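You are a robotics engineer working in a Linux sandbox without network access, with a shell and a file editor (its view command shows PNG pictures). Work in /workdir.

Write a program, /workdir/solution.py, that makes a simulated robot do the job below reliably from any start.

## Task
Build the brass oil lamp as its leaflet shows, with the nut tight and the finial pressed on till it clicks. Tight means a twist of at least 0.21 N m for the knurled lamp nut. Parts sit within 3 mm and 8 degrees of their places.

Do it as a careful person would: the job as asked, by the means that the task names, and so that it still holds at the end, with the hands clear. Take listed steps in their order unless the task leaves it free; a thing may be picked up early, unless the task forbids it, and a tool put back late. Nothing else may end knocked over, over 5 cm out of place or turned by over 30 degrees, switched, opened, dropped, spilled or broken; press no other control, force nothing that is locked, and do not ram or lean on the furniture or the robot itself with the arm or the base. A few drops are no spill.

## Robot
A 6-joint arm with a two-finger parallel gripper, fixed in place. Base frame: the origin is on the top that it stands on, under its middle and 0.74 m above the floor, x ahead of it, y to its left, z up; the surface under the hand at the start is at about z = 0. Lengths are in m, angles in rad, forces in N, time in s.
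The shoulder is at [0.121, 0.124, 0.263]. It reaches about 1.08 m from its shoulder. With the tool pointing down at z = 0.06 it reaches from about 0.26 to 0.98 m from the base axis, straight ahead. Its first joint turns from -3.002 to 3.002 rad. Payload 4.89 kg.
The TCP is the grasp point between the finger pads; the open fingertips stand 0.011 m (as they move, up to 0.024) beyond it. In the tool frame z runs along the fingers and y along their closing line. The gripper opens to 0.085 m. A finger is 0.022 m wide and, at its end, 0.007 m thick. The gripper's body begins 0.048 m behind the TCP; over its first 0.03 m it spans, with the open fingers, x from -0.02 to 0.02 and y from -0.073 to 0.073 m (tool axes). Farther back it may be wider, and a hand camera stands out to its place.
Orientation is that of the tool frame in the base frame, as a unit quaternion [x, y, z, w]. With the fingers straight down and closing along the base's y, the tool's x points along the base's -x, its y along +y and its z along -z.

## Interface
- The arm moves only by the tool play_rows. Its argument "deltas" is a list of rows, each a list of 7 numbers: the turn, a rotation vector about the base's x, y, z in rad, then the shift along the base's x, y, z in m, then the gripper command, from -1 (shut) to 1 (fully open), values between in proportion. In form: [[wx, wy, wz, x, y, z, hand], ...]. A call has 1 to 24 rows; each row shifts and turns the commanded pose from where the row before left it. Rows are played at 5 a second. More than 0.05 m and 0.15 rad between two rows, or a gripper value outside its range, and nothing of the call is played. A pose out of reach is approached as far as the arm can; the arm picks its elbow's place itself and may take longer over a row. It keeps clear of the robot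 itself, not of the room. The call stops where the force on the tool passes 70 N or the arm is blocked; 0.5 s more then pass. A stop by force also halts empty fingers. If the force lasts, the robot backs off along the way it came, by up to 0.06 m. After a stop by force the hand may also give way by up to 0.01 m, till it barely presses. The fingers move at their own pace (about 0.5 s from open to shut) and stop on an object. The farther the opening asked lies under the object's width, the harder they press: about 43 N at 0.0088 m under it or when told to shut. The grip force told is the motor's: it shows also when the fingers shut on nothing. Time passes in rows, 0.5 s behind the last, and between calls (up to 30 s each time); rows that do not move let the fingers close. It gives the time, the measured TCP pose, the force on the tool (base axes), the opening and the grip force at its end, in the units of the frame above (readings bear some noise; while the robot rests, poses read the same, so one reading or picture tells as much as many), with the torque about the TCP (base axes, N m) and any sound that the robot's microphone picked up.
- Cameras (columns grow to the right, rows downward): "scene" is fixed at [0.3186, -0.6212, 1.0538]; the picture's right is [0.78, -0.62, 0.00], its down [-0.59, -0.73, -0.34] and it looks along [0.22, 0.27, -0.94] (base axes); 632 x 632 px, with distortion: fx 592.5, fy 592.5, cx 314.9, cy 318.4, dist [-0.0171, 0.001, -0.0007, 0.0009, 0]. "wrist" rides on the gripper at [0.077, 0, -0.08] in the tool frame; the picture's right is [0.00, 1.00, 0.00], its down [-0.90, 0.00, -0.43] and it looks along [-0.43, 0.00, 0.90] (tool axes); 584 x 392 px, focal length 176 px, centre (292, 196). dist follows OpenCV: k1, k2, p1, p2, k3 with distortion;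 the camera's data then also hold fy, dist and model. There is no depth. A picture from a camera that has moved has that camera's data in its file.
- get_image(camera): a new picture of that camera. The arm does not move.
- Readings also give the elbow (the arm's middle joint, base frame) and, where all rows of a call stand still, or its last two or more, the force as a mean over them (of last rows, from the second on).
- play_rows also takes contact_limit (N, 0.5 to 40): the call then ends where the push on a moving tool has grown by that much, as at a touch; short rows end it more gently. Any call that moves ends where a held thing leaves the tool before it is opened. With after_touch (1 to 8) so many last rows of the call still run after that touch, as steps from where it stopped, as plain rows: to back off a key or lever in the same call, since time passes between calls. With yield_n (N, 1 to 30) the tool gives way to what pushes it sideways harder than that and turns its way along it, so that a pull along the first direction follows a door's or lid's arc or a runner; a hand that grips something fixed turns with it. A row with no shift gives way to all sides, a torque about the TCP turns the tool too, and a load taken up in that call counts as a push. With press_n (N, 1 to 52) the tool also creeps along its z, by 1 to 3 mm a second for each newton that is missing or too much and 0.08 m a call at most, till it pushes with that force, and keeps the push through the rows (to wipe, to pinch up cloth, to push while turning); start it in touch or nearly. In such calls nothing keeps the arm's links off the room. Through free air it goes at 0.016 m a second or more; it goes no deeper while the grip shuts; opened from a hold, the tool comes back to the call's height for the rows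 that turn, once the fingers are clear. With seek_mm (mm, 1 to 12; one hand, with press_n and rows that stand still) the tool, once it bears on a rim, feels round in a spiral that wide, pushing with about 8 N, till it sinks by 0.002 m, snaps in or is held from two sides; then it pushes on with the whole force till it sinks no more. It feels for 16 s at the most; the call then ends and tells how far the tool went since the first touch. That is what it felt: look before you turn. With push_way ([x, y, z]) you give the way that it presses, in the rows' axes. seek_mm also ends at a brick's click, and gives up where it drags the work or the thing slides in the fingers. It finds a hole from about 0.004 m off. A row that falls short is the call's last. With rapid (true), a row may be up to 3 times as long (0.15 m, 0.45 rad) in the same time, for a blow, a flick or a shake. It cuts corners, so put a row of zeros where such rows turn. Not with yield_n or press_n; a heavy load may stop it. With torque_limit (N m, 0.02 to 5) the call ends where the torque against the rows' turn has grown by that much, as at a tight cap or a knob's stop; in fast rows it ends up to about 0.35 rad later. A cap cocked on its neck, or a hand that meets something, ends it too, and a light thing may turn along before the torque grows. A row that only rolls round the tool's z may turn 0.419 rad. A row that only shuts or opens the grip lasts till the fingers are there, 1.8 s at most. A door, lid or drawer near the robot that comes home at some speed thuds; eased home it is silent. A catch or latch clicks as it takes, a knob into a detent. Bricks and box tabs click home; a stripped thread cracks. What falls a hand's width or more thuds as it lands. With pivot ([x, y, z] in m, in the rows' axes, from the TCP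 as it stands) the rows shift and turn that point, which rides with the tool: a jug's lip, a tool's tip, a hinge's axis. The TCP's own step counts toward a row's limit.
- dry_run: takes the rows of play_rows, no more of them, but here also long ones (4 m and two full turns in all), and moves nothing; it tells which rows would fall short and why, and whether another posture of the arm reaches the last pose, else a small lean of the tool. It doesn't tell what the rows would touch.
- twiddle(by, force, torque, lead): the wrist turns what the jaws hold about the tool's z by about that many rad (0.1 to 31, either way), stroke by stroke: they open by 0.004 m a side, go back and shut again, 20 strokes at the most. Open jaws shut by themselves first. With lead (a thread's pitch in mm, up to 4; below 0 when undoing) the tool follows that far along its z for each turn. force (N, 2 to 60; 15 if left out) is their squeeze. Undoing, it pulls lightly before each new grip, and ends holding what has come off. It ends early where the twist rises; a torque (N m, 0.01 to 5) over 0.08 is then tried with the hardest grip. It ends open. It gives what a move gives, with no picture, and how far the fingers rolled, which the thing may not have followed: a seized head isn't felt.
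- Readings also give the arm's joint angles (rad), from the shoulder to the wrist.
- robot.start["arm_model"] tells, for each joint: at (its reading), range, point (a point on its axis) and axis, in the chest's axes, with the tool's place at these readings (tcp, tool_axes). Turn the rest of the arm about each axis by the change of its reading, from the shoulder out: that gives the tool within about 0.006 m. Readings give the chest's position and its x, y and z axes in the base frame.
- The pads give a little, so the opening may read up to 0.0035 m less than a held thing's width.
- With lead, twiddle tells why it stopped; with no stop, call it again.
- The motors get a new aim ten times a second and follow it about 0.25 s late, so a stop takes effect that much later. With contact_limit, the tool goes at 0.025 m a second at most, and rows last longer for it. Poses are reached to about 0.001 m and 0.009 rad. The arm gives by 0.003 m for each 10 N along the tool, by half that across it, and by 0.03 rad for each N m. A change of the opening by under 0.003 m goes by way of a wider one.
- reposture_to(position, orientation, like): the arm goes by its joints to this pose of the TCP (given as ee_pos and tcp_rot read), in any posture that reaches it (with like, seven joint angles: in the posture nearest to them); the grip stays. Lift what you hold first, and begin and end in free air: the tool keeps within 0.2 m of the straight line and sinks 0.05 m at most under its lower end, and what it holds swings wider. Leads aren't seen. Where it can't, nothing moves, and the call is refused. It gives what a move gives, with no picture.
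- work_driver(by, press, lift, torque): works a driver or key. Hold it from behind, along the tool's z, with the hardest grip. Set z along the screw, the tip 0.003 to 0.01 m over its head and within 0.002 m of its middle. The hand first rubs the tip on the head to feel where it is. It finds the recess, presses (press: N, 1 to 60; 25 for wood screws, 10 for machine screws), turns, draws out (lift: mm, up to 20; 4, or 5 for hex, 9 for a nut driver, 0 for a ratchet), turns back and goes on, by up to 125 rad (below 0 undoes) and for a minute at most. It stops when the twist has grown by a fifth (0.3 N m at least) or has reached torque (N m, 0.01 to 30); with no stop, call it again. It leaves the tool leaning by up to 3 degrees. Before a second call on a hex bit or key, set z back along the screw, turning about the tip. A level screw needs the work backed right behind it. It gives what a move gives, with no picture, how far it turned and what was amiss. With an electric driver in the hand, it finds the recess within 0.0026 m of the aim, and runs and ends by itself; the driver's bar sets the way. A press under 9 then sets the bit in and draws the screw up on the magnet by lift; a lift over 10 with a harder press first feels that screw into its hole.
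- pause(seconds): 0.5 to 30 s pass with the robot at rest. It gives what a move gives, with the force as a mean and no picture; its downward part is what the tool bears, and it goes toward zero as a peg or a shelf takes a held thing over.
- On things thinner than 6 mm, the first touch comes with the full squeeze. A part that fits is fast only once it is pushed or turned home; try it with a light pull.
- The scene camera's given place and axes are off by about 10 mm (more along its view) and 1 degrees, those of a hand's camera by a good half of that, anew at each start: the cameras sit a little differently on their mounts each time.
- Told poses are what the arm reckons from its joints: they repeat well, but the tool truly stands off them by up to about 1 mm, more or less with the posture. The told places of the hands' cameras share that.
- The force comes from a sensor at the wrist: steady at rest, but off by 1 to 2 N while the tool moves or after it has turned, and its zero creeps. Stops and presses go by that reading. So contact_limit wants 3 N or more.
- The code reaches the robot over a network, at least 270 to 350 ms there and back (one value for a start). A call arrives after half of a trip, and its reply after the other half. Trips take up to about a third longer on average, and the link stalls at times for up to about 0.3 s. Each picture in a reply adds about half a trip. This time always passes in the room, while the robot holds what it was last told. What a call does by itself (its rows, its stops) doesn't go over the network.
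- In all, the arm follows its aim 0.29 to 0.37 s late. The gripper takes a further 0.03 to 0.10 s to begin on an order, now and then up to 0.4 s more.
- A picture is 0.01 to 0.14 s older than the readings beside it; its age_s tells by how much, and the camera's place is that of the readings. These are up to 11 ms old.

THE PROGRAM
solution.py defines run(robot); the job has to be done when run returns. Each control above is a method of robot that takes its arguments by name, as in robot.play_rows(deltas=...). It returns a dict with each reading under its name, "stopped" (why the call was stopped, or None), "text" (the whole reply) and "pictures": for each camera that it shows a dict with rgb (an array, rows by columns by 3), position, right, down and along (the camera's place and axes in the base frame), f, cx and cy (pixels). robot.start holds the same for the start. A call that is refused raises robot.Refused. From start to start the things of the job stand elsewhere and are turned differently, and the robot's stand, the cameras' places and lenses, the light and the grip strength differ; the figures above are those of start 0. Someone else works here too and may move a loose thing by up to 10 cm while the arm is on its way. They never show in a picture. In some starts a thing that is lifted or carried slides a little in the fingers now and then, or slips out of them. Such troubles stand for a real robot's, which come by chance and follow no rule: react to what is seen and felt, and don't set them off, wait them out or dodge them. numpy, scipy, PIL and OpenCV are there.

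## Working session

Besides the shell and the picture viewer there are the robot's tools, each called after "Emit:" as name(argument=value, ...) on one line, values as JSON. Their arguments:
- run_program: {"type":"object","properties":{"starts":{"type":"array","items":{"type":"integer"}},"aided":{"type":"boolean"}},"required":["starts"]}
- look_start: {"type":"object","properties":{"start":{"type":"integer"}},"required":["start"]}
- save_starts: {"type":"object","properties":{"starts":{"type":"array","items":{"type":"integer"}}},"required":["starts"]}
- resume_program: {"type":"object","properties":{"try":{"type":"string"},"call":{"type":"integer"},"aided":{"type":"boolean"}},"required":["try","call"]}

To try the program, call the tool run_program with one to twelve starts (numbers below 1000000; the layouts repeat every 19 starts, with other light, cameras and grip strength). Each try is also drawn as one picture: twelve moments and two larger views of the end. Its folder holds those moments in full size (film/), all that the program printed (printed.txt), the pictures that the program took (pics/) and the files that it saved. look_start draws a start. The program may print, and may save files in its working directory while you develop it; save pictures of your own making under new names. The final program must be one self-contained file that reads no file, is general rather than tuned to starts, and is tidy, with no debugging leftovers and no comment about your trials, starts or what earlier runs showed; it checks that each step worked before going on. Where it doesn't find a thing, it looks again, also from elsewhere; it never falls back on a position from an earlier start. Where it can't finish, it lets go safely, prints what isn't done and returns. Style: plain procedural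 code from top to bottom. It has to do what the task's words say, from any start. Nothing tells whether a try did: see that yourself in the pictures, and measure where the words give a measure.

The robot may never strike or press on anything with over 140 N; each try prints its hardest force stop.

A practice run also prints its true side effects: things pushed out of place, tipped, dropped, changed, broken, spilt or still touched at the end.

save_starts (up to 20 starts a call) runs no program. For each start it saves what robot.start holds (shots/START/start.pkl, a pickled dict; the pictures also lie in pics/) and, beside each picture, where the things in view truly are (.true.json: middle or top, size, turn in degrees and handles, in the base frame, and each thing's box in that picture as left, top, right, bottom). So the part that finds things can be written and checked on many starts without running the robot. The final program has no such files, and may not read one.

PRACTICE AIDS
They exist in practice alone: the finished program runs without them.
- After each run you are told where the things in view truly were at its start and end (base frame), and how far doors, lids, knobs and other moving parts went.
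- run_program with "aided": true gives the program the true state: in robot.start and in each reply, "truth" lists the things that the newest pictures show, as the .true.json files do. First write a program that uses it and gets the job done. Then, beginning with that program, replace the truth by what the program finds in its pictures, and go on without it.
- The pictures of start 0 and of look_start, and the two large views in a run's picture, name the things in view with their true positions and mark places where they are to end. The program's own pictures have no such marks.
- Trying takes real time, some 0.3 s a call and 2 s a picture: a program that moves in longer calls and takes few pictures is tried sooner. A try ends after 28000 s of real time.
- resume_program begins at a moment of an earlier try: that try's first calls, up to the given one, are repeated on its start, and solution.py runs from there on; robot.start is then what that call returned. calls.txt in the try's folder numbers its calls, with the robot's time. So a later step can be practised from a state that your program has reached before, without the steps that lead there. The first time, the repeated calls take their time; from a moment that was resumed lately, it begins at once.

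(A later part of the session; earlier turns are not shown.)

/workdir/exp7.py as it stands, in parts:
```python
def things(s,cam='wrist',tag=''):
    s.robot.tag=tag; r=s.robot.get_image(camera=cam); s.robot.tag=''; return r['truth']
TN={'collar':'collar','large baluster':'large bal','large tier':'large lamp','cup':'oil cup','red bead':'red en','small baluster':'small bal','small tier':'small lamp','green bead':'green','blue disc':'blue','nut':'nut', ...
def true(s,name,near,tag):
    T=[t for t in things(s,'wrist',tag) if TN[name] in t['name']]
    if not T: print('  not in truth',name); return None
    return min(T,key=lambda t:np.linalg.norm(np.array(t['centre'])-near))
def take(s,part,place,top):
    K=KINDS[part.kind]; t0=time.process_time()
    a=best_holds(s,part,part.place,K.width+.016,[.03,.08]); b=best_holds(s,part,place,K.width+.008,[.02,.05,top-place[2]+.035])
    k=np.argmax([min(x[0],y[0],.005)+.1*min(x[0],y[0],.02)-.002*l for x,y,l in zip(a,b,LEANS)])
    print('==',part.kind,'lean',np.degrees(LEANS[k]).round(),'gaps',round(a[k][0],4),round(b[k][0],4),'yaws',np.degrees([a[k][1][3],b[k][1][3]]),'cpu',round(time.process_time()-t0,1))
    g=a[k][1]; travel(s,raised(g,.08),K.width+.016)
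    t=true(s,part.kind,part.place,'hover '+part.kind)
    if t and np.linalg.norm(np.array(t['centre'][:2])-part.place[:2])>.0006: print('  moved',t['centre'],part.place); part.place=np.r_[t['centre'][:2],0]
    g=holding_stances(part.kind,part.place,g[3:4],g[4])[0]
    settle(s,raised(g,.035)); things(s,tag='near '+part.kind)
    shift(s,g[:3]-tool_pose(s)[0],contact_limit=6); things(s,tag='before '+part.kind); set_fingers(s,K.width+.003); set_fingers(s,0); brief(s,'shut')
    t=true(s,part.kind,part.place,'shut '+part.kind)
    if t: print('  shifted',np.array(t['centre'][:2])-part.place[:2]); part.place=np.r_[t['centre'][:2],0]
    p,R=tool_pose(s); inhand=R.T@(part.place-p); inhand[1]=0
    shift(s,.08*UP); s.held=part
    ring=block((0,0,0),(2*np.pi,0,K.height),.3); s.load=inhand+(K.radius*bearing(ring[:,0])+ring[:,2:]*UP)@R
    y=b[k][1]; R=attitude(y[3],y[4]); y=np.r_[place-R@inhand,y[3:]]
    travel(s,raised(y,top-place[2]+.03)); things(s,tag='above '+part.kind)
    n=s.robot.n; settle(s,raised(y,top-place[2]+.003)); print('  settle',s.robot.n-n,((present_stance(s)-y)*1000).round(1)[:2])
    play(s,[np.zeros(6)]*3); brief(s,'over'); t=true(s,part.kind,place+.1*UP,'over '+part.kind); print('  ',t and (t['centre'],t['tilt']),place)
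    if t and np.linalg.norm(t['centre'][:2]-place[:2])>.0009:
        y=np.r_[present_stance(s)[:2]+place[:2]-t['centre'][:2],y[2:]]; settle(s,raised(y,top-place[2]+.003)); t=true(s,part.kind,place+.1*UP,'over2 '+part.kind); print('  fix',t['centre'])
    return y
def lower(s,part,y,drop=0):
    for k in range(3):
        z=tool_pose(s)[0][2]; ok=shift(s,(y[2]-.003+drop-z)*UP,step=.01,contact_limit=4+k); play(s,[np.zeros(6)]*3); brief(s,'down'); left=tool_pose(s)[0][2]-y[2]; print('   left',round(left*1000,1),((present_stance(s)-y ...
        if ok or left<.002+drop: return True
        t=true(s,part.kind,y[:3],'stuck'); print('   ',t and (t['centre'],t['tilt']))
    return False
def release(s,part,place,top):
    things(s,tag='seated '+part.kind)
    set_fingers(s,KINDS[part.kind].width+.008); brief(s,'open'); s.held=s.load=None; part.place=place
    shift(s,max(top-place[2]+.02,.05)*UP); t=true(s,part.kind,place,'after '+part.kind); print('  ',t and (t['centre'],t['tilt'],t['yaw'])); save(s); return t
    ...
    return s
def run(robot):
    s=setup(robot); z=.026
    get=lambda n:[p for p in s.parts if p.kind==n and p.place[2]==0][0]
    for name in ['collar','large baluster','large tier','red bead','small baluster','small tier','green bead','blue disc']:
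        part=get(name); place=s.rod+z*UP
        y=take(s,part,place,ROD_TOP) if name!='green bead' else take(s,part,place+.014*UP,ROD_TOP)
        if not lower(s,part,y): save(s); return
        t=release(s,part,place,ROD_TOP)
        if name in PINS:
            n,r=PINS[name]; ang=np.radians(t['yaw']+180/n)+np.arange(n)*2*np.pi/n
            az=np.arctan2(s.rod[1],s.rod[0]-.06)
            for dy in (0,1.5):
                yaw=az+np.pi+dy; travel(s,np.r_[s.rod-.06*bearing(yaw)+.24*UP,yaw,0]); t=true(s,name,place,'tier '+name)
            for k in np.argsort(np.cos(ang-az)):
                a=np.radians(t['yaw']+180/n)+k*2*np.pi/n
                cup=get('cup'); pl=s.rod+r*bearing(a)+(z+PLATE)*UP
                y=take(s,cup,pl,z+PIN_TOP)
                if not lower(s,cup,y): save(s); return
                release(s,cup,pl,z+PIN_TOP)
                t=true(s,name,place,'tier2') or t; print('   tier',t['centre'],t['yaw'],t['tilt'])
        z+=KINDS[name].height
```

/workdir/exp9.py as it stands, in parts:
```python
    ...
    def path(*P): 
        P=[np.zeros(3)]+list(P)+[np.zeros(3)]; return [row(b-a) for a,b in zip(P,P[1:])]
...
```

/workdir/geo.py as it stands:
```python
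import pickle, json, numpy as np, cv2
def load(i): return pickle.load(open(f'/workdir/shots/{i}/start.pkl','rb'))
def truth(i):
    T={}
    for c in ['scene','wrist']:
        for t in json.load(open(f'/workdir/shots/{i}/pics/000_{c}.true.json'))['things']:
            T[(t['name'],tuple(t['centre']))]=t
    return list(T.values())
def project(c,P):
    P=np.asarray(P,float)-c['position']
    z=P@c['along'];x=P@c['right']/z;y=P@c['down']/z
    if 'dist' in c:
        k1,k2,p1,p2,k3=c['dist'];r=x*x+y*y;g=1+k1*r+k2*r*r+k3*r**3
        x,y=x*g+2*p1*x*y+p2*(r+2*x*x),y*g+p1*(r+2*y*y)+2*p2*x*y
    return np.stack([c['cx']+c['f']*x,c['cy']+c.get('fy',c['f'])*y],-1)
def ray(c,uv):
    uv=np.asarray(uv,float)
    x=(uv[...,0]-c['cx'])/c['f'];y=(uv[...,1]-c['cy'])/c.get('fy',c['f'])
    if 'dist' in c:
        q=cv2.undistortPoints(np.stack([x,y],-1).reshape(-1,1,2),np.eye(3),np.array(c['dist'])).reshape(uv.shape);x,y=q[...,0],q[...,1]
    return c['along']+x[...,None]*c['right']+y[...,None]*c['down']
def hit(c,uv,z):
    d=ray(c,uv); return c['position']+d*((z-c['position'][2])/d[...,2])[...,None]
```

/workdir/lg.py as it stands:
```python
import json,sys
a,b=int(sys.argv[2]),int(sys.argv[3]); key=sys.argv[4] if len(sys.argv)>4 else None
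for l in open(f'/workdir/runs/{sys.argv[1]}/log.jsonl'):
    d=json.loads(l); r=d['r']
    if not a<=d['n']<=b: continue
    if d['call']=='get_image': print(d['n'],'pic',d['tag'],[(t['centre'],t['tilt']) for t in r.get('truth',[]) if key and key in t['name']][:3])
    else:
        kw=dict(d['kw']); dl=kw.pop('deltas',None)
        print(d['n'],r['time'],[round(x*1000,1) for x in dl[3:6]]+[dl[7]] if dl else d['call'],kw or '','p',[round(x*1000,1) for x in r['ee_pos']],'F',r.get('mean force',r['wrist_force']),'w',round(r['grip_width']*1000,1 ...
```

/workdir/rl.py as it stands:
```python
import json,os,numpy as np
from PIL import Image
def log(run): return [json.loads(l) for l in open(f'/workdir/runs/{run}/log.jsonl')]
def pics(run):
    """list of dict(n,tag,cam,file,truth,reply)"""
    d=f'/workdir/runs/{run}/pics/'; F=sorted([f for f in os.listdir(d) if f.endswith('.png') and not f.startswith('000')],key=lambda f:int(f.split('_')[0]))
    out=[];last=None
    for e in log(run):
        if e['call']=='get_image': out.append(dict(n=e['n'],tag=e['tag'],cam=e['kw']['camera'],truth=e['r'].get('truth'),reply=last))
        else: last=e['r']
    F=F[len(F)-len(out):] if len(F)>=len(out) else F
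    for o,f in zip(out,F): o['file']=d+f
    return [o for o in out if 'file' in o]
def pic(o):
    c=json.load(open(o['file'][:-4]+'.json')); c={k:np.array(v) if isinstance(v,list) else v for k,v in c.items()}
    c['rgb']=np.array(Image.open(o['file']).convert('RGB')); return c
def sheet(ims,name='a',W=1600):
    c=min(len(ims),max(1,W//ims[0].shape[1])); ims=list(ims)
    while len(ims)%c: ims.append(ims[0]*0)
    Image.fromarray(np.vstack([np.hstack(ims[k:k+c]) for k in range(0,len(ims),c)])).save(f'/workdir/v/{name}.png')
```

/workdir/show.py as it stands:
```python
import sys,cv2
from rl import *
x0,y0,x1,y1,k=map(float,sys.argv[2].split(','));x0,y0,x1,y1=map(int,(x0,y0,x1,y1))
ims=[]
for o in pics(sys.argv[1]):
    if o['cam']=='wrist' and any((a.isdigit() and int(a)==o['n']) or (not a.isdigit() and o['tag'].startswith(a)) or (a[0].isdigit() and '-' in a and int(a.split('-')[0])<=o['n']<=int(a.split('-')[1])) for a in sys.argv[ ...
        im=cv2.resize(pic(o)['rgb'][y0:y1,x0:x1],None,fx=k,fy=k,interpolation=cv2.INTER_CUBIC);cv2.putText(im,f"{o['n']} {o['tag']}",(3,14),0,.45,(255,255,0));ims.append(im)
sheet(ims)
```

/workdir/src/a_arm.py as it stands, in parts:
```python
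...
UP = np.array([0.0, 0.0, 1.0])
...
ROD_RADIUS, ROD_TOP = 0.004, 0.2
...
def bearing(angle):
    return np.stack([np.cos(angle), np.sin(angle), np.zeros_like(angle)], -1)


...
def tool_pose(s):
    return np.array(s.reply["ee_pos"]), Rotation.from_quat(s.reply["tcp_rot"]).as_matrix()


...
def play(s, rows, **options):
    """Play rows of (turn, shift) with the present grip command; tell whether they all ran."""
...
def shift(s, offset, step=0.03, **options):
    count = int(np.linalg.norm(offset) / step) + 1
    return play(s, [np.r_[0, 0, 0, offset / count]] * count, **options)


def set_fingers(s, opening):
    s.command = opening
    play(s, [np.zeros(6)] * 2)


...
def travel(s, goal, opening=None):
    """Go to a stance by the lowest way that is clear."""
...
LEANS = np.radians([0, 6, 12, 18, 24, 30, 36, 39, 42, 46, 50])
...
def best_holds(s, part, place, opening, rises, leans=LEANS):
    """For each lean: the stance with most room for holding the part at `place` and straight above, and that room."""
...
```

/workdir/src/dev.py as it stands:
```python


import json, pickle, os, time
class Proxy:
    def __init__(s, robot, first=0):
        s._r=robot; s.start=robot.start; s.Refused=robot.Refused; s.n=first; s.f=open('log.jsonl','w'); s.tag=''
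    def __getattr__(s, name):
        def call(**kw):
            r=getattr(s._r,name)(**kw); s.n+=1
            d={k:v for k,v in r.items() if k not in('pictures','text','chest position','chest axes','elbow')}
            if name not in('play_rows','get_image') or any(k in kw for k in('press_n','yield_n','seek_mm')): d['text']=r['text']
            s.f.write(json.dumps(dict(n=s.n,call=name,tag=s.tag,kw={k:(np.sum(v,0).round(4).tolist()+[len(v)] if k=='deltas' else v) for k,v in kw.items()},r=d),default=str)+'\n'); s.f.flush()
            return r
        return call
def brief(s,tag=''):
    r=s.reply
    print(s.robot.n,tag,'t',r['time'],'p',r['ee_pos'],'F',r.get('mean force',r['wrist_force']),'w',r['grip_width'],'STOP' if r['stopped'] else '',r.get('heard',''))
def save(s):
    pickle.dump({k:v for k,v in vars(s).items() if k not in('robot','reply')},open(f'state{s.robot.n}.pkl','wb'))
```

```bash
cd /workdir
python - <<'E'
s=open('exp7.py').read()
s=s.replace("T=[t for t in things(s,'wrist',tag) if TN[name] in t['name']]","T=[t for t in things(s,'wrist',tag) if TN[name] in t['name'] and np.linalg.norm(np.array(t['centre'][:2])-near[:2])<.025]")
s=s.replace("np.linalg.norm(t['centre'][:2]-place[:2])>.0009","np.linalg.norm(t['centre'][:2]-place[:2])>.0012")
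open('exp7.py','w').write(s)
s=s[:s.index('def run(robot)')]+'''
def extra(s): return [l for l in s.reply['text'].split('\\n') if l.split(':')[0] not in('time','ee_pos','tcp_rot','wrist_force','grip_width','finger_force','joint angles','elbow','chest position','chest axes',"joints allow a turn about the tool's z of",'mean force')]
def run(robot):
    global LEANS
    s=SimpleNamespace(**pickle.load(open('/workdir/runs/012_start0/state382.pkl','rb'))); s.robot=Proxy(robot); s.reply=robot.start
    play(s,[np.zeros(6)])
    get=lambda n:[p for p in s.parts if p.kind==n and p.place[2]==0][0]
    cup=get('cup'); pl=s.rod+.0388*bearing(np.radians(-15.))+.133*UP
    y=take(s,cup,pl,.142); lower(s,cup,y); release(s,cup,pl,.142)
    for name,z,drop in (('green bead',.145,.014),('blue disc',.162,0)):
        part=get(name); place=s.rod+z*UP
        y=take(s,part,place+drop*UP,ROD_TOP)
        if not lower(s,part,y): return
        release(s,part,place,ROD_TOP)
    part=get('nut'); L=LEANS; LEANS=LEANS[:1]; best_holds.__defaults__=(LEANS,)
    y=take(s,part,s.rod+.19*UP,ROD_TOP); LEANS=L; best_holds.__defaults__=(L,)
    shift(s,-.02*UP,step=.005,contact_limit=4); play(s,[np.zeros(6)]*3); brief(s,'nut on'); print('nut bottom',tool_pose(s)[0][2]-y[2]+.19); things(s,tag='nut on'); save(s)
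    for k in range(9):
        s.reply=s.robot.twiddle(by=12.6,force=15,lead=1.25,torque=.3); brief(s,'tw'); print(extra(s),'nut bottom',tool_pose(s)[0][2]-y[2]+.19); print(true(s,'nut',s.rod,'tw%d'%k))
        if s.reply['stopped'] or 'twist' in ' '.join(extra(s)).replace('wrist',''): break
    s.command=s.reply['grip_width']; set_fingers(s,.045); s.held=s.load=None; part.place=s.rod+.176*UP; shift(s,.06*UP); things(s,tag='after nut'); save(s)
    travel(s,np.r_[s.rod+.215*UP+.03*bearing(y[3]),y[3],.75]); things(s,tag='side nut'); shift(s,.05*UP)
    part=get('finial'); y=take(s,part,s.rod+.19*UP,ROD_TOP); save(s)
    for lim in (4,8,14,22,32):
        ok=shift(s,(y[2]-.006-tool_pose(s)[0][2])*UP,step=.002,contact_limit=lim); h=s.reply.get('heard'); play(s,[np.zeros(6)]*3); brief(s,'finial %d %s'%(lim,h)); print('finial bottom',tool_pose(s)[0][2]-y[2]+.19,true(s,'finial',s.rod,'fin%d'%lim))
        if h or s.reply.get('heard') or ok: break
    release(s,part,s.rod+.19*UP,ROD_TOP)
    travel(s,np.r_[s.rod+.235*UP+.04*bearing(y[3]),y[3],.75]); things(s,tag='side end')
'''
open('exp10.py','w').write(s)
E
cat src/a_arm.py src/dev.py exp10.py > solution.py; python -m pyflakes solution.py 2>/dev/null | head; python -c "import ast;ast.parse(open('solution.py').read())"
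```

```text
(no output)
```

Emit:
resume_program(try="012_start0", call=382, aided=true)

```text
start 0: the program ran to its end; ended at 690 s after 93 calls; force stops 0; side effects: lamp canopy is still touched; picture: runs/013_start0/film.png
truly, at the start (base frame, m): lamp foot middle [0.617, -0.26, 0.1], turned -45.0 degrees; wide brass collar middle [0.591, -0.046, 0.007], turned 96.0 degrees; large baluster middle [0.85, -0.374, 0.016], turned 67.0 degrees; large lamp tier middle [0.435, -0.095, 0.008], turned -42.0 degrees; oil cup middle [0.808, -0.295, 0.014], turned 137.0 degrees; oil cup middle [0.757, -0.676, 0.014], turned -58.0 degrees; oil cup middle [0.613, -0.413, 0.014], turned 125.0 degrees; oil cup middle [0.489, -0.37, 0.014], turned 88.0 degrees; oil cup middle [0.633, -0.578, 0.014], turned -145.0 degrees; oil cup middle [0.751, -0.45, 0.014], turned -72.0 degrees; red enamel bead middle [0.729, -0.162, 0.009], turned -81.0 degrees; small baluster middle [0.792, -0.222, 0.012], turned 155.0 degrees; small lamp tier middle [0.517, 0.095, 0.008], turned -35.0 degrees; oil cup middle [0.637, -0.141, 0.014], turned -5.0 degrees; oil cup middle [0.746, -0.367, 0.014], turned -115.0 degrees; oil cup middle [0.882, -0.507, 0.014], turned -158.0 degrees
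truly, at the end (base frame, m): lamp foot middle [0.617, -0.26, 0.1], turned -45.0 degrees; large lamp tier middle [0.616, -0.26, 0.08], turned 1.0 degrees; oil cup middle [0.667, -0.229, 0.09], turned 146.0 degrees; oil cup middle [0.564, -0.231, 0.09], turned -51.0 degrees; oil cup middle [0.578, -0.252, 0.147], turned 138.0 degrees; oil cup middle [0.609, -0.299, 0.147], turned 101.0 degrees; oil cup middle [0.617, -0.32, 0.09], turned -139.0 degrees; oil cup middle [0.614, -0.2, 0.09], turned -68.0 degrees; small lamp tier middle [0.617, -0.26, 0.137], turned -56.0 degrees; oil cup middle [0.625, -0.221, 0.147], turned -34.0 degrees; oil cup middle [0.668, -0.288, 0.09], turned -131.0 degrees; oil cup middle [0.565, -0.291, 0.09], turned -167.0 degrees; oil cup middle [0.641, -0.253, 0.148], turned 110.0 degrees; green enamel bead middle [0.616, -0.26, 0.168], turned 142.0 degrees; blue enamel canopy middle [0.617, -0.26, 0.184], turned 97.0 degrees; knurled lamp nut middle [0.66, -0.088, 0.007], turned -41.0 degrees
== cup lean 0.0 gaps 0.0244 0.009 yaws [120.  157.5] cpu 0.7
  not in truth cup
13 shut t 580.6 p [0.5276, -0.5186, 0.0403] F [-0.01, 0.46, 0.63] w 0.036  
  not in truth cup
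  settle 1 [-0.1 -0.2]
19 over t 590.4 p [0.6534, -0.27, 0.1855] F [0.86, -0.1, 1.42] w 0.036  
   ([0.668, -0.288, 0.09], 0) [ 0.65407792 -0.27004218  0.133     ]
  fix [0.668, -0.288, 0.09]
27 down t 600.3 p [0.6401, -0.252, 0.1823] F [0.04, -0.7, 1.1] w 0.036  
   left 9.0 [0.6 0. ]
  not in truth cup
    None
30 down t 603.6 p [0.6399, -0.2523, 0.1819] F [0.26, 0.37, 0.31] w 0.036  
   left 8.6 [ 0.4 -0.3]
  not in truth cup
    None
33 down t 606.9 p [0.6397, -0.2518, 0.1813] F [-0.46, -0.67, 0.96] w 0.036  
   left 8.0 [0.2 0.2]
  not in truth cup
    None
36 open t 609.3 p [0.6392, -0.2523, 0.1812] F [0.1, -0.39, 1.07] w 0.0427  
   ([0.668, -0.288, 0.09], 0, -131.0)
== green bead lean 30.0 gaps 0.0426 0.0056 yaws [ 82.5 120. ] cpu 0.9
  not in truth green bead
46 shut t 624.4 p [0.367, -0.2413, 0.0293] F [0.31, 0.73, 0.16] w 0.0295  
  not in truth green bead
  settle 5 [-0.5 -0.6]
56 over t 639.0 p [0.6138, -0.2565, 0.2326] F [0.75, 0.29, -1.23] w 0.0295  
  not in truth green bead
   None [ 0.6166 -0.26    0.159 ]
59 down t 644.0 p [0.6136, -0.256, 0.1899] F [-0.43, 0.58, 1.17] w 0.0295  
   left 1.6 [-0.6 -0.2]
61 open t 646.0 p [0.6136, -0.256, 0.1898] F [-0.27, 0.66, 0.38] w 0.0408  
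  not in truth green bead
   None
== blue disc lean 18.0 gaps 0.027 0.0062 yaws [142.5 120. ] cpu 0.9
  not in truth blue disc
74 shut t 664.7 p [0.5424, -0.1633, 0.0275] F [0.12, -0.33, 0.1] w 0.0389  
  not in truth blue disc
  settle 4 [ 0.1 -0.2]
83 over t 678.0 p [0.6168, -0.2598, 0.2307] F [-0.47, -0.49, -1.18] w 0.0389  
  not in truth blue disc
   None [ 0.6166 -0.26    0.162 ]
86 down t 682.3 p [0.6169, -0.2601, 0.2046] F [-0.54, 0.45, -0.57] w 0.0389  
   left 15.1 [ 0.4 -0.2]
  not in truth blue disc
    None
89 down t 685.6 p [0.6169, -0.2601, 0.2046] F [0.2, -0.21, 0.42] w 0.0389  
   left 15.1 [ 0.4 -0.2]
  not in truth blue disc
    None
92 down t 688.9 p [0.617, -0.2601, 0.2043] F [-0.17, -0.03, 0.58] w 0.0389  
   left 14.8 [ 0.5 -0.2]
  not in truth blue disc
    None
```

```bash
cd /workdir; sed -i "s/if t and np.linalg.norm(t\['centre'\]\[:2\]-place\[:2\])>.0012:/if t and t['centre'][2]>top and .004>np.linalg.norm(t['centre'][:2]-place[:2])>.0012:/" exp10.py; grep -c "t\['centre'\]\[2\]>top" exp10.py; cat src/a_arm.py src/dev.py exp10.py > solution.py
```

```text
1
```

Emit:
resume_program(try="012_start0", call=382, aided=true)

```text
start 0: the program ran to its end; ended at 905 s after 132 calls; force stops 0; side effects: none; picture: runs/014_start0/film.png
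truly, at the start (base frame, m): lamp foot middle [0.617, -0.26, 0.1], turned -45.0 degrees; wide brass collar middle [0.591, -0.046, 0.007], turned 96.0 degrees; large baluster middle [0.85, -0.374, 0.016], turned 67.0 degrees; large lamp tier middle [0.435, -0.095, 0.008], turned -42.0 degrees; oil cup middle [0.808, -0.295, 0.014], turned 137.0 degrees; oil cup middle [0.757, -0.676, 0.014], turned -58.0 degrees; oil cup middle [0.613, -0.413, 0.014], turned 125.0 degrees; oil cup middle [0.489, -0.37, 0.014], turned 88.0 degrees; oil cup middle [0.633, -0.578, 0.014], turned -145.0 degrees; oil cup middle [0.751, -0.45, 0.014], turned -72.0 degrees; red enamel bead middle [0.729, -0.162, 0.009], turned -81.0 degrees; small baluster middle [0.792, -0.222, 0.012], turned 155.0 degrees; small lamp tier middle [0.517, 0.095, 0.008], turned -35.0 degrees; oil cup middle [0.637, -0.141, 0.014], turned -5.0 degrees; oil cup middle [0.746, -0.367, 0.014], turned -115.0 degrees; oil cup middle [0.882, -0.507, 0.014], turned -158.0 degrees
truly, at the end (base frame, m): lamp foot middle [0.617, -0.26, 0.1], turned -45.0 degrees; large lamp tier middle [0.616, -0.26, 0.08], turned 1.0 degrees; oil cup middle [0.667, -0.229, 0.09], turned 146.0 degrees; oil cup middle [0.564, -0.231, 0.09], turned -51.0 degrees; oil cup middle [0.579, -0.249, 0.147], turned 134.0 degrees; oil cup middle [0.606, -0.298, 0.147], turned 97.0 degrees; oil cup middle [0.617, -0.32, 0.09], turned -140.0 degrees; oil cup middle [0.614, -0.2, 0.09], turned -68.0 degrees; small lamp tier middle [0.617, -0.26, 0.137], turned -60.0 degrees; oil cup middle [0.627, -0.22, 0.147], turned -34.0 degrees; oil cup middle [0.668, -0.289, 0.09], turned -131.0 degrees; oil cup middle [0.565, -0.291, 0.09], turned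 -168.0 degrees; oil cup middle [0.655, -0.27, 0.147], turned 106.0 degrees; green enamel bead middle [0.617, -0.26, 0.153], turned 142.0 degrees; blue enamel canopy middle [0.616, -0.26, 0.168], turned 97.0 degrees; knurled lamp nut middle [0.617, -0.26, 0.181], turned -142.0 degrees
0.4 -0.5]
    ([0.617, -0.26, 0.169], 1)
65 down t 657.1 p [0.616, -0.2593, 0.1911] F [0.03, -0.4, 0.36] w 0.0389  
   left 1.5 [-0.  -0.3]
67 open t 659.1 p [0.616, -0.2593, 0.1911] F [-0.06, -0.32, 0.38] w 0.0499  
   ([0.616, -0.26, 0.169], 0, 97.0)
== nut lean 0.0 gaps 0.0303 0.0154 yaws [202.5 142.5] cpu 0.1
80 shut t 679.0 p [0.6598, -0.088, 0.0277] F [0.07, -0.16, 0.51] w 0.0264  
  shifted [-6.e-04 -1.e-04]
  settle 3 [ 0.2 -0.1]
88 over t 691.9 p [0.6174, -0.2605, 0.231] F [-1.07, -0.85, -1.95] w 0.0264  
   ([0.616, -0.26, 0.21], 0) [ 0.6166 -0.26    0.19  ]
91 nut on t 695.8 p [0.6174, -0.2606, 0.2109] F [-0.07, 0.63, -0.35] w 0.0264  
nut bottom 0.1832003687131412
93 tw t 746.5 p [0.617, -0.2605, 0.207] F [-0.08, 0.76, -0.49] w 0.0403  
['wrist_torque: [-0.12, -0.02, 0.02]', 'fingers rolled: 12.601', 'strokes: 6'] nut bottom 0.17930036871314117
{'name': 'knurled lamp nut', 'centre': [0.617, -0.26, 0.186], 'size': [0.029, 0.029, 0.013], 'yaw': -108.0, 'tilt': 0, 'foot_top_z': [0.18, 0.193]}
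95 tw t 797.0 p [0.6174, -0.2605, 0.2046] F [-0.04, 0.79, -0.47] w 0.0403  
['wrist_torque: [-0.12, 0.01, 0.02]', 'fingers rolled: 12.601', 'strokes: 6'] nut bottom 0.1769003687131412
{'name': 'knurled lamp nut', 'centre': [0.617, -0.26, 0.184], 'size': [0.029, 0.029, 0.013], 'yaw': -109.0, 'tilt': 0, 'foot_top_z': [0.177, 0.19]}
97 tw t 857.9 p [0.618, -0.261, 0.2014] F [-0.86, 0.81, -0.58] w 0.0401 STOP 
['wrist_torque: [-0.1, -0.12, 0.01]', 'fingers rolled: 12.444', 'strokes: 7', 'stopped: the twist at the wrist rose to the torque asked for'] nut bottom 0.17370036871314118
{'name': 'knurled lamp nut', 'centre': [0.617, -0.26, 0.181], 'size': [0.029, 0.029, 0.013], 'yaw': -142.0, 'tilt': 0, 'foot_top_z': [0.175, 0.188]}
== finial lean 18.0 gaps 0.048 0.0095 yaws [142.5 142.5] cpu 0.5
  moved [0.928, -0.445, 0.017] [ 0.929 -0.446  0.   ]
116 shut t 884.7 p [0.9234, -0.4416, 0.0345] F [-0.16, -0.07, 0.01] w 0.024  
  shifted [0. 0.]
  settle 1 [0.1 0.1]
122 over t 893.3 p [0.6124, -0.2565, 0.2378] F [-0.26, 0.06, -0.03] w 0.024  
   ([0.617, -0.26, 0.22], 0) [ 0.6166 -0.26    0.19  ]
125 finial 4 snap t 897.8 p [0.6121, -0.2566, 0.226] F [0.32, -0.33, -3.21] w 0.024  
finial bottom 0.19147653088247454 {'name': 'pointed finial', 'centre': [0.617, -0.26, 0.208], 'size': [0.024, 0.024, 0.034], 'yaw': -41.0, 'tilt': 0, 'foot_top_z': [0.191, 0.225]}
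128 open t 900.3 p [0.6125, -0.2568, 0.2265] F [0.04, -0.26, -1.06] w 0.0317  
   ([0.617, -0.26, 0.208], 0, -41.0)
```

```bash
cd /workdir
python lg.py 014_start0 120 132 finial; head -40 runs/014_start0/printed.txt | grep -v "not in truth"; python - <<'E'
import json
for l in open('/workdir/runs/014_start0/log.jsonl'):
    d=json.loads(l)
    if d['n'] in(124,): print({k:v for k,v in d['r'].items() if k!='truth'})
E
```

```text
120 pic above finial [([0.617, -0.26, 0.247], 0)]
121 891.8 [0.1, -0.2, -26.9, 3]  p [612.3, -256.5, 237.8] F [-0.3, 0.2, -0.4] w 24.0  
122 893.3 [0.0, 0.0, 0.0, 3]  p [612.4, -256.5, 237.8] F [-0.26, 0.06, -0.03] w 24.0  
123 pic over finial [([0.617, -0.26, 0.22], 0)]
124 896.3 [0.0, 0.0, -19.3, 10] {'contact_limit': 4} p [612.1, -256.6, 226.0] F [0.8, -0.7, -2.2] w 24.0 stopped in row 9: the force on the tool changed by as much a snap
125 897.8 [0.0, 0.0, 0.0, 3]  p [612.1, -256.6, 226.0] F [0.32, -0.33, -3.21] w 24.0  
126 pic fin4 [([0.617, -0.26, 0.208], 0)]
127 pic seated finial [([0.617, -0.26, 0.208], 0)]
128 900.3 [0.0, 0.0, 0.0, 2]  p [612.5, -256.8, 226.5] F [0.04, -0.26, -1.06] w 31.7  
129 901.6 [0.0, 0.0, 50.0, 2]  p [612.2, -256.5, 276.5] F [0.0, 0.0, -0.5] w 31.7  
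130 pic after finial [([0.617, -0.26, 0.208], 0)]
131 904.1 [-27.3, 20.9, -41.5, 5]  p [585.3, -236.5, 235.4] F [0.8, -1.3, -2.0] w 31.7  
132 pic side end []
== cup lean 0.0 gaps 0.0244 0.009 yaws [120.  157.5] cpu 0.7
  moved [0.528, -0.518, 0.014] [ 0.528 -0.519  0.   ]
9 shut t 576.2 p [0.5283, -0.5181, 0.0394] F [0.12, 0.19, 0.31] w 0.036  
  shifted [0. 0.]
  settle 2 [0.3 0.1]
16 over t 587.7 p [0.6545, -0.27, 0.1846] F [0.48, 0.29, -0.05] w 0.036  
   ([0.655, -0.27, 0.159], 0) [ 0.65407792 -0.27004218  0.133     ]
19 down t 591.4 p [0.6545, -0.2698, 0.1725] F [0.82, -0.46, 1.26] w 0.036  
   left 0.1 [0.3 0.3]
21 open t 593.4 p [0.6545, -0.2698, 0.1725] F [-0.05, -0.35, 0.35] w 0.0427  
   ([0.655, -0.269, 0.147], 0, 107.0)
== green bead lean 30.0 gaps 0.0426 0.0056 yaws [ 82.5 120. ] cpu 0.7
31 shut t 609.1 p [0.3673, -0.2405, 0.0292] F [-0.48, 0.18, -0.14] w 0.0295  
  shifted [-0.0008  0.0002]
  settle 1 [0.1 0.1]
37 over t 618.0 p [0.6138, -0.2548, 0.232] F [0.22, 0.7, -1.49] w 0.0295  
   ([0.617, -0.26, 0.211], 0) [ 0.6166 -0.26    0.159 ]
40 down t 622.7 p [0.6138, -0.2552, 0.1855] F [-0.32, 0.09, -0.6] w 0.0295  
   left -2.7 [ 0.1 -0.2]
42 open t 624.7 p [0.6138, -0.2552, 0.1855] F [-0.14, 0.15, 0.03] w 0.0396  
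   ([0.617, -0.26, 0.154], 0, 143.0)
== blue disc lean 18.0 gaps 0.027 0.0062 yaws [142.5 120. ] cpu 0.8
52 shut t 638.7 p [0.5422, -0.1632, 0.0276] F [0.16, -0.61, 0.85] w 0.0389  
  shifted [ 0.0004 -0.0007]
  settle 2 [-0.2 -0.2]
59 over t 649.0 p [0.6159, -0.2593, 0.2308] F [-0.62, -0.27, -1.29] w 0.0389  
   ([0.616, -0.26, 0.208], 4) [ 0.6166 -0.26    0.162 ]
62 down t 653.8 p [0.6164, -0.2595, 0.1916] F [0.47, -0.13, -1.6] w 0.0389  
   left 2.0 [ 0.4 -0.5]
    ([0.617, -0.26, 0.169], 1)
65 down t 657.1 p [0.616, -0.2593, 0.1911] F [0.03, -0.4, 0.36] w 0.0389  
   left 1.5 [-0.  -0.3]
67 open t 659.1 p [0.616, -0.2593, 0.1911] F [-0.06, -0.32, 0.38] w 0.0499  
   ([0.616, -0.26, 0.169], 0, 97.0)
== nut lean 0.0 gaps 0.0303 0.0154 yaws [202.5 142.5] cpu 0.1
80 shut t 679.0 p [0.6598, -0.088, 0.0277] F [0.07, -0.16, 0.51] w 0.0264  
  shifted [-6.e-04 -1.e-04]
  settle 3 [ 0.2 -0.1]
88 over t 691.9 p [0.6174, -0.2605, 0.231] F [-1.07, -0.85, -1.95] w 0.0264  
{'stopped': "stopped in row 9: the force on the tool changed by as much as was asked; the commanded pose now lies on the row's line, as far along as the tool got", 'time': 896.3, 'ee_pos': [0.6121, -0.2566, 0.226], 'tcp_rot': [0.318, 0.935, -0.052, 0.149], 'wrist_force': [0.8, -0.7, -2.2], 'wrist_torque': [0.01, 0.02, 0.02], 'grip_width': 0.024, 'finger_force': 42.8, 'joint angles': [-0.656, 0.283, 0.0, 1.967, 2.567, 1.573, -0.002], "joints allow a turn about the tool's z of": [2.967, -2.967], 'heard': 'snap', 'stopped in row 9': "the force on the tool changed by as much as was asked; the commanded pose now lies on the row's line, as far along as the tool got"}
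```

View /workdir/runs/014_start0/film.png

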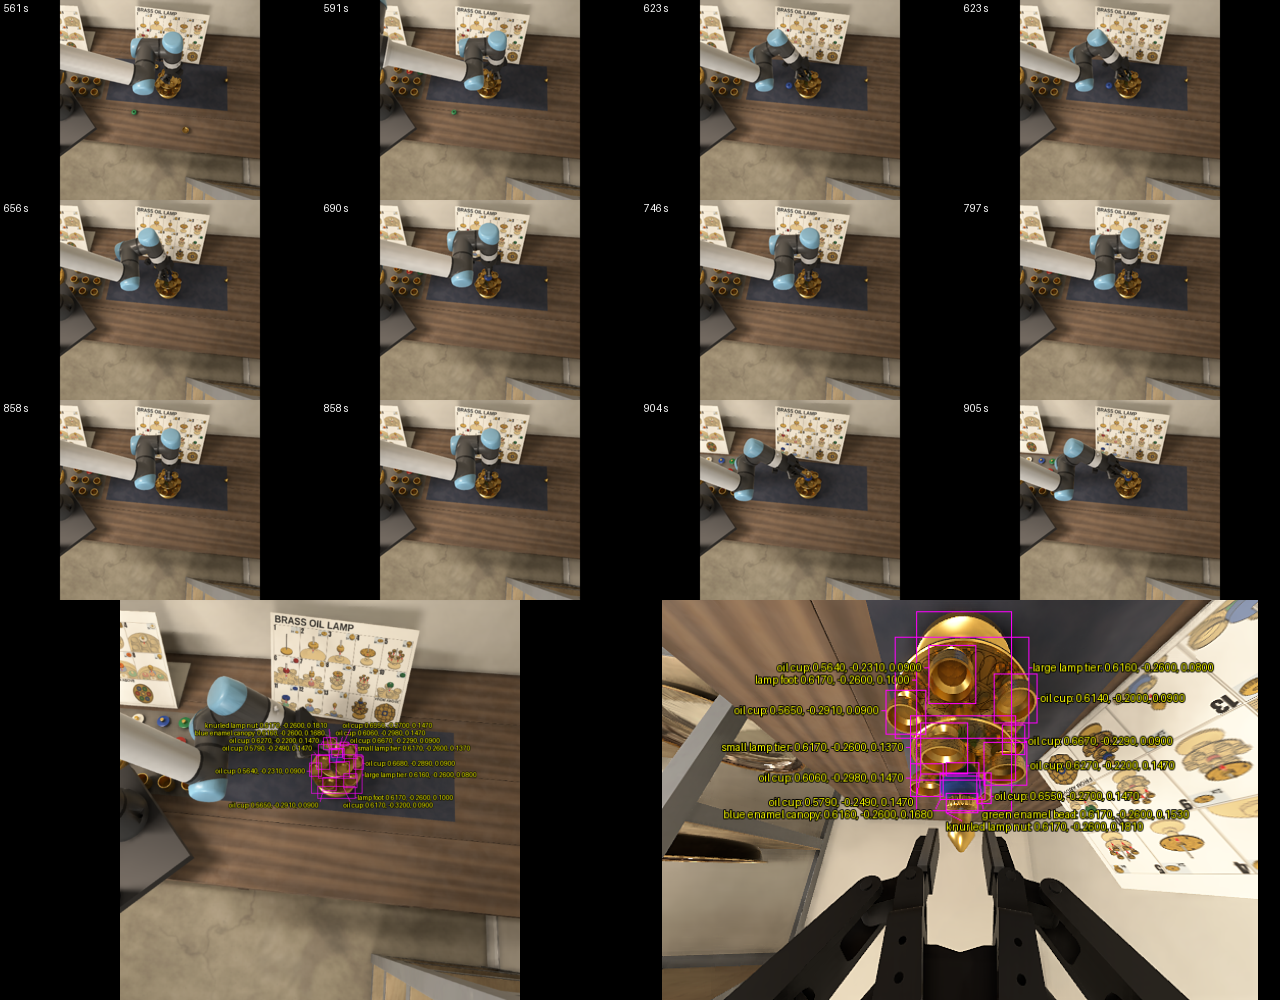

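```bash
cd /workdir; for r in 011_start0 012_start0 013_start0 014_start0; do echo $r; stat -c '%y %n' runs/$r/solution.py runs/$r/pics/000_wrist.png runs/$r/*.pkl runs/$r/log.jsonl runs/$r/film.png 2>/dev/null | sort | awk '{printf "%s %s; ", substr($2,1,8), $4}' | sed 's#runs/[0-9]*_start0/##g'; echo; done; python - <<'E'
from rl import *
import os
P=pics('014_start0'); t0=os.path.getmtime(P[0]['file'])
print([(o['n'],o['reply']['time'],round(os.path.getmtime(o['file'])-t0)) for o in P])
E
python show.py 012_start0 212,110,372,270,1.65 "hover cup" "near cup" "before cup" "shut cup" "above cup" "over cup"; python - <<'E'
from PIL import Image
im=Image.open('/workdir/v/a.png'); print(im.size); im.crop((0,0,im.size[0],264*5)).save('/workdir/v/a.png')
E
```

```text
011_start0
00:00:00 film.png; 00:00:00 pics/000_wrist.png; 00:27:32 solution.py; 00:29:46 log.jsonl; 
012_start0
00:00:00 film.png; 00:00:00 pics/000_wrist.png; 00:34:52 solution.py; 00:35:44 state27.pkl; 00:36:25 state48.pkl; 00:37:02 state69.pkl; 00:37:46 state95.pkl; 00:38:46 state124.pkl; 00:39:43 state151.pkl; 00:40:37 state177.pkl; 00:41:15 state199.pkl; 00:42:17 state224.pkl; 00:43:27 state254.pkl; 00:44:18 state279.pkl; 00:44:51 state303.pkl; 00:45:24 state328.pkl; 00:46:04 state353.pkl; 00:46:54 state382.pkl; 00:48:27 log.jsonl; 
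013_start0
00:00:00 film.png; 00:51:04 solution.py; 00:59:45 state38.pkl; 01:00:41 state63.pkl; 01:01:44 log.jsonl; 
014_start0
00:00:00 film.png; 01:06:15 solution.py; 01:06:50 state23.pkl; 01:07:19 state44.pkl; 01:07:54 state69.pkl; 01:08:26 state92.pkl; 01:13:48 state101.pkl; 01:14:17 state123.pkl; 01:14:32 state130.pkl; 01:14:34 log.jsonl; 
[(3, 566.9, 0), (5, 569.1, 0), (7, 571.9, 0), (10, 576.2, 0), (13, 582.7, 0), (17, 587.7, 0), (20, 591.4, 0), (23, 594.7, 0), (25, 600.6, 0), (27, 602.9, 0), (29, 605.6, 0), (32, 609.1, 0), (35, 614.5, 0), (38, 618.0, 0), (41, 622.7, 0), (44, 626.2, 0), (46, 630.3, 0), (48, 632.4, 0), (50, 635.2, 0), (53, 638.7, 0), (56, 644.1, 0), (60, 649.0, 0), (63, 653.8, 0), (66, 657.1, 0), (69, 660.4, 0), (71, 665.9, 0), (76, 672.8, 0), (78, 675.6, 0), (81, 679.0, 0), (84, 685.4, 0), (89, 691.9, 0), (92, 695.8, 0), (94, 746.5, 0), (96, 797.0, 0), (98, 857.9, 0), (101, 861.3, 0), (103, 864.2, 0), (106, 870.2, 0), (112, 878.4, 0), (114, 881.2, 0), (117, 884.7, 0), (120, 889.8, 0), (123, 893.3, 0), (126, 897.8, 0), (127, 897.8, 0), (130, 901.6, 0), (132, 904.1, 0)]
(1584, 2640)
```

View /workdir/v/a.png

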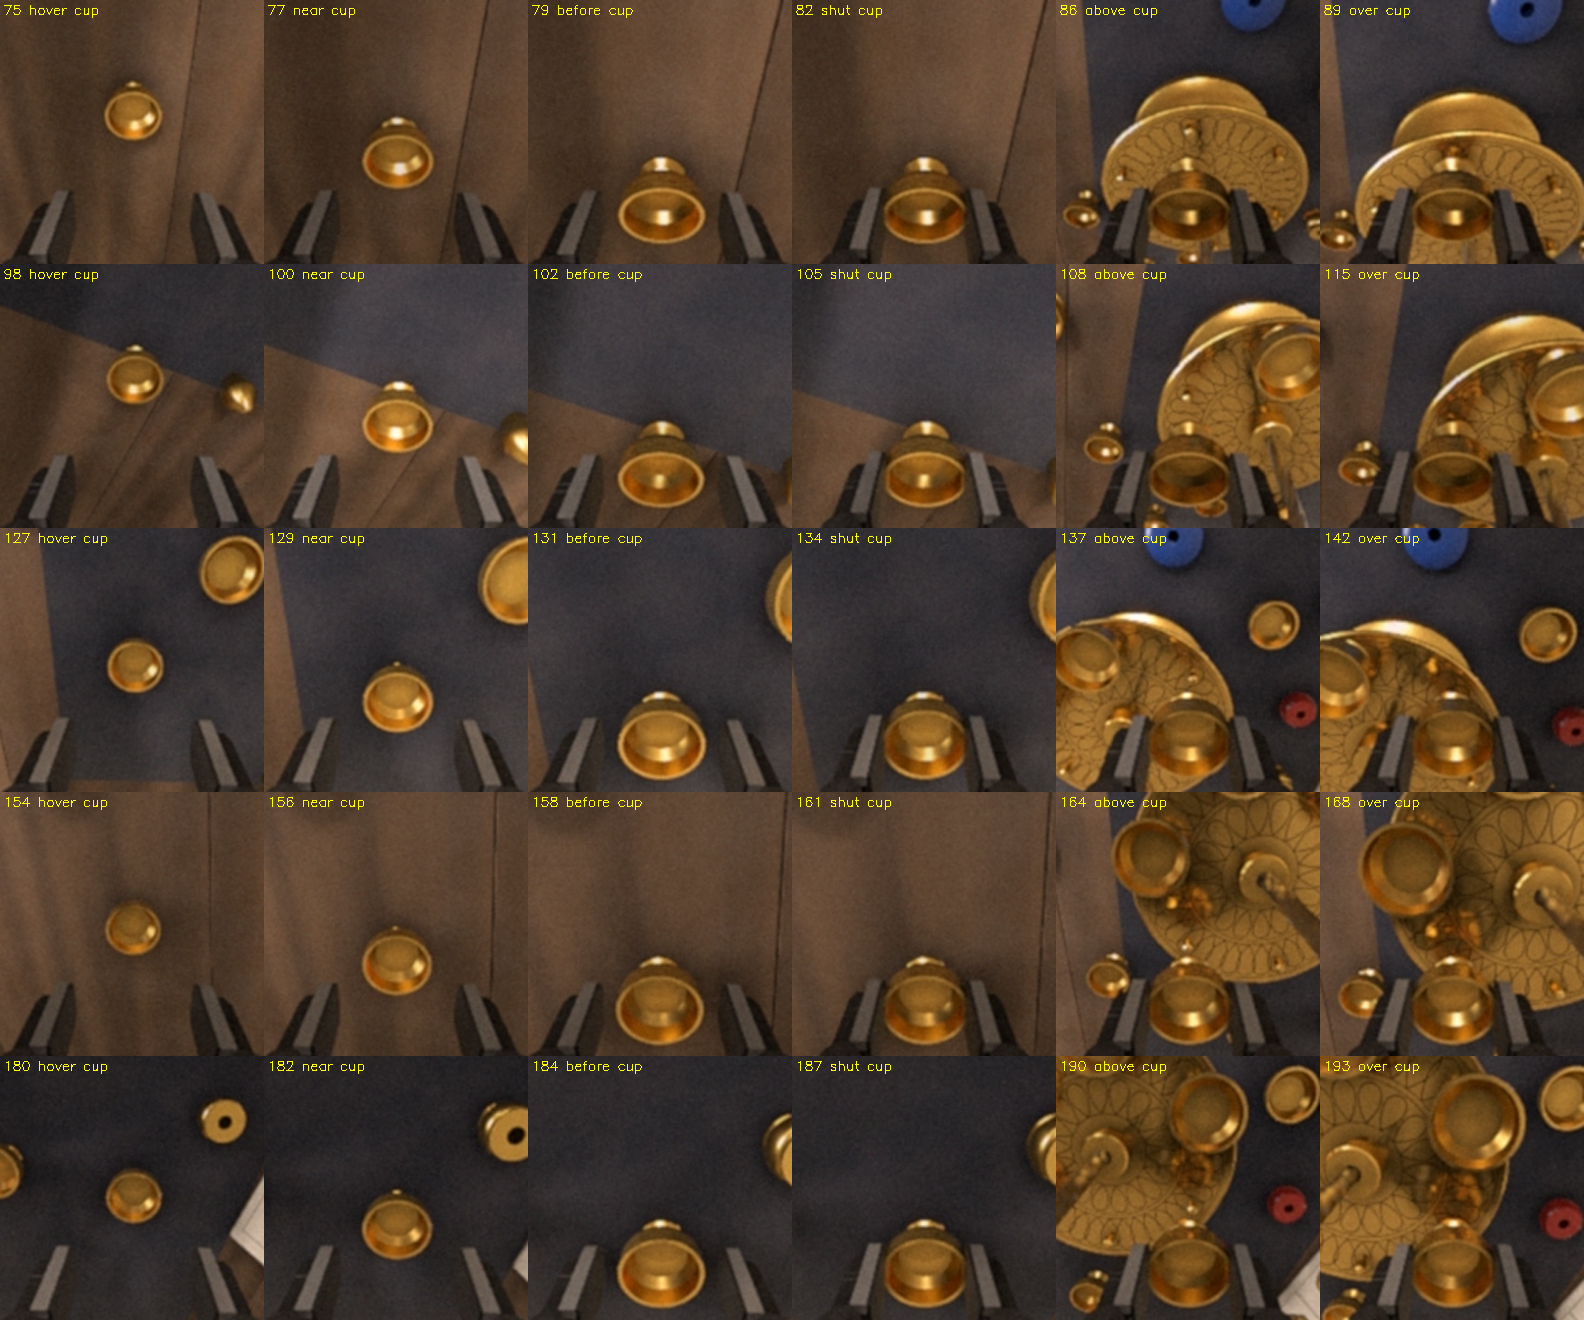

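```bash
cd /workdir
stat -c '%y %n' runs/008_start*/solution.py runs/008_start*/log.pkl | sort | cut -c12-19,36-; cat > /tmp/m.py <<'E'
import sys;sys.path.insert(0,'/workdir')
from geo import *
np.set_printoptions(precision=2,suppress=True,linewidth=170)
for i in range(19):
    c=load(i)['pictures']['wrist'];T=json.load(open(f'/workdir/shots/{i}/pics/000_wrist.true.json'))['things']
    L=np.log(cv2.GaussianBlur(c['rgb'].astype(np.float32),(0,0),.6)+8);out={}
    for t in T:
        if 'box' not in t: continue
        x0,y0,x1,y1=t['box']
        if y1>230 or min(x1-x0,y1-y0)<8: continue
        k=[n for n in('cup','red','green','blue','tier','foot','baluster','nut','finial') if n in t['name']]
        if not k: continue
        w,h=(x1-x0)//5,(y1-y0)//5;p=L[y0+h:y1-h,x0+w:x1-w].reshape(-1,3)
        out.setdefault(k[0],[]).append(np.median(np.c_[p[:,0]-p[:,1],p[:,1]-p[:,2]],0))
    print(i,c['f'],{k:np.median(v,0).round(2).tolist() for k,v in out.items()})
E
python /tmp/m.py | sed 's/000000[0-9]*//g; s/99999[0-9]*//g' | cut -c1-200
```

```text
00:06:00 runs/008_start9/solution.py
00:06:04 runs/008_start11/solution.py
00:06:05 runs/008_start13/solution.py
00:06:07 runs/008_start1/solution.py
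00:06:21 runs/008_start6/solution.py
00:06:26 runs/008_start9/log.pkl
00:06:30 runs/008_start13/log.pkl
00:06:31 runs/008_start11/log.pkl
00:06:34 runs/008_start1/log.pkl
00:06:48 runs/008_start6/log.pkl
0 175.5 {'tier': [0.33000001311302185, 0.75], 'cup': [0.37, 0.8500000238418579]}
1 175.5 {'foot': [0.2, 0.56], 'baluster': [0.25, 0.7200000286102295], 'tier': [0.23, 0.70], 'cup': [0.28, 0.81], 'red': [1.0, 0.15]}
2 175.5 {'foot': [0.2, 0.31], 'tier': [0.20, 0.6600000262260437], 'cup': [0.28, 0.77], 'red': [0.9700000286102295, 0.10]}
3 175.5 {'foot': [0.25, 0.7200000286102295], 'baluster': [0.25, 0.70], 'tier': [0.12, 0.34], 'cup': [0.31, 0.83]}
4 175.5 {'foot': [0.28, 0.7200000286102295], 'baluster': [0.25, 0.62], 'cup': [0.3, 0.7200000286102295], 'red': [1.04, 0.15], 'tier': [0.28, 0.6]}
5 175.5 {'tier': [0.23, 0.6600000262260437]}
6 175.5 {'tier': [0.23, 0.64], 'cup': [0.31, 0.8500000238418579], 'red': [0.81, 0.15]}
7 175.5 {'foot': [0.31, 0.77], 'baluster': [0.31, 0.75], 'tier': [0.31, 0.7300000190734863], 'cup': [0.37, 0.88], 'red': [1.0800000429153442, 0.18]}
8 175.5 {'tier': [0.11, 0.62], 'cup': [0.23, 0.83], 'red': [0.83, 0.15]}
9 175.5 {'foot': [0.33000001311302185, 0.8], 'baluster': [0.33000001311302185, 0.75], 'tier': [0.18, 0.37], 'cup': [0.37, 0.87]}
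10 175.5 {'foot': [0.23, 0.7200000286102295], 'tier': [0.18, 0.6], 'cup': [0.3, 0.81], 'red': [0.9700000286102295, 0.11]}
11 175.5 {'red': [1.01, 0.15]}
12 175.5 {'tier': [0.36000001430511475, 0.8]}
13 175.5 {'foot': [0.18, 0.31], 'tier': [0.28, 0.75], 'cup': [0.23, 0.550000011920929], 'red': [1.02, 0.28]}
14 175.5 {'tier': [0.23, 0.6700000166893005]}
15 175.5 {'baluster': [0.23, 0.6], 'tier': [0.23, 0.68], 'cup': [0.28, 0.8], 'red': [0.9100000262260437, 0.15]}
16 175.5 {'tier': [0.28, 0.7200000286102295], 'red': [1.1100000143051147, 0.17], 'cup': [0.37, 0.83]}
17 175.5 {'foot': [0.23, 0.6], 'tier': [0.23, 0.62], 'cup': [0.3, 0.8], 'red': [0.9800000190734863, 0.15]}
18 175.5 {'foot': [0.18, 0.62], 'baluster': [0.20, 0.68], 'tier': [0.10, 0.41], 'cup': [0.25, 0.7900000214576721], 'red': [1.03, 0.15]}
```

```bash
cd /workdir; cat > /tmp/m.py <<'E'
import sys;sys.path.insert(0,'/workdir')
from rl import *
import pickle,cv2
ims=[]
for s,k in ((6,6),(13,3),(9,5),(11,2)):
    l=pickle.load(open(f'runs/008_start{s}/log.pkl','rb'))[k];rgb=l['pic']['rgb'][:250,30:550]
    R,G,B=np.log(cv2.GaussianBlur(rgb.astype(np.float32),(0,0),.6)+8).transpose(2,0,1)
    f=lambda a,lo,hi:cv2.applyColorMap(np.clip((a-lo)/(hi-lo)*255,0,255).astype(np.uint8),cv2.COLORMAP_TURBO)[...,::-1]
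    ims+=[rgb,f(G-B,-.5,1),f(2*G-B-R,-.5,1)]
sheet(ims)
E
python /tmp/m.py
```

```text
(no output)
```

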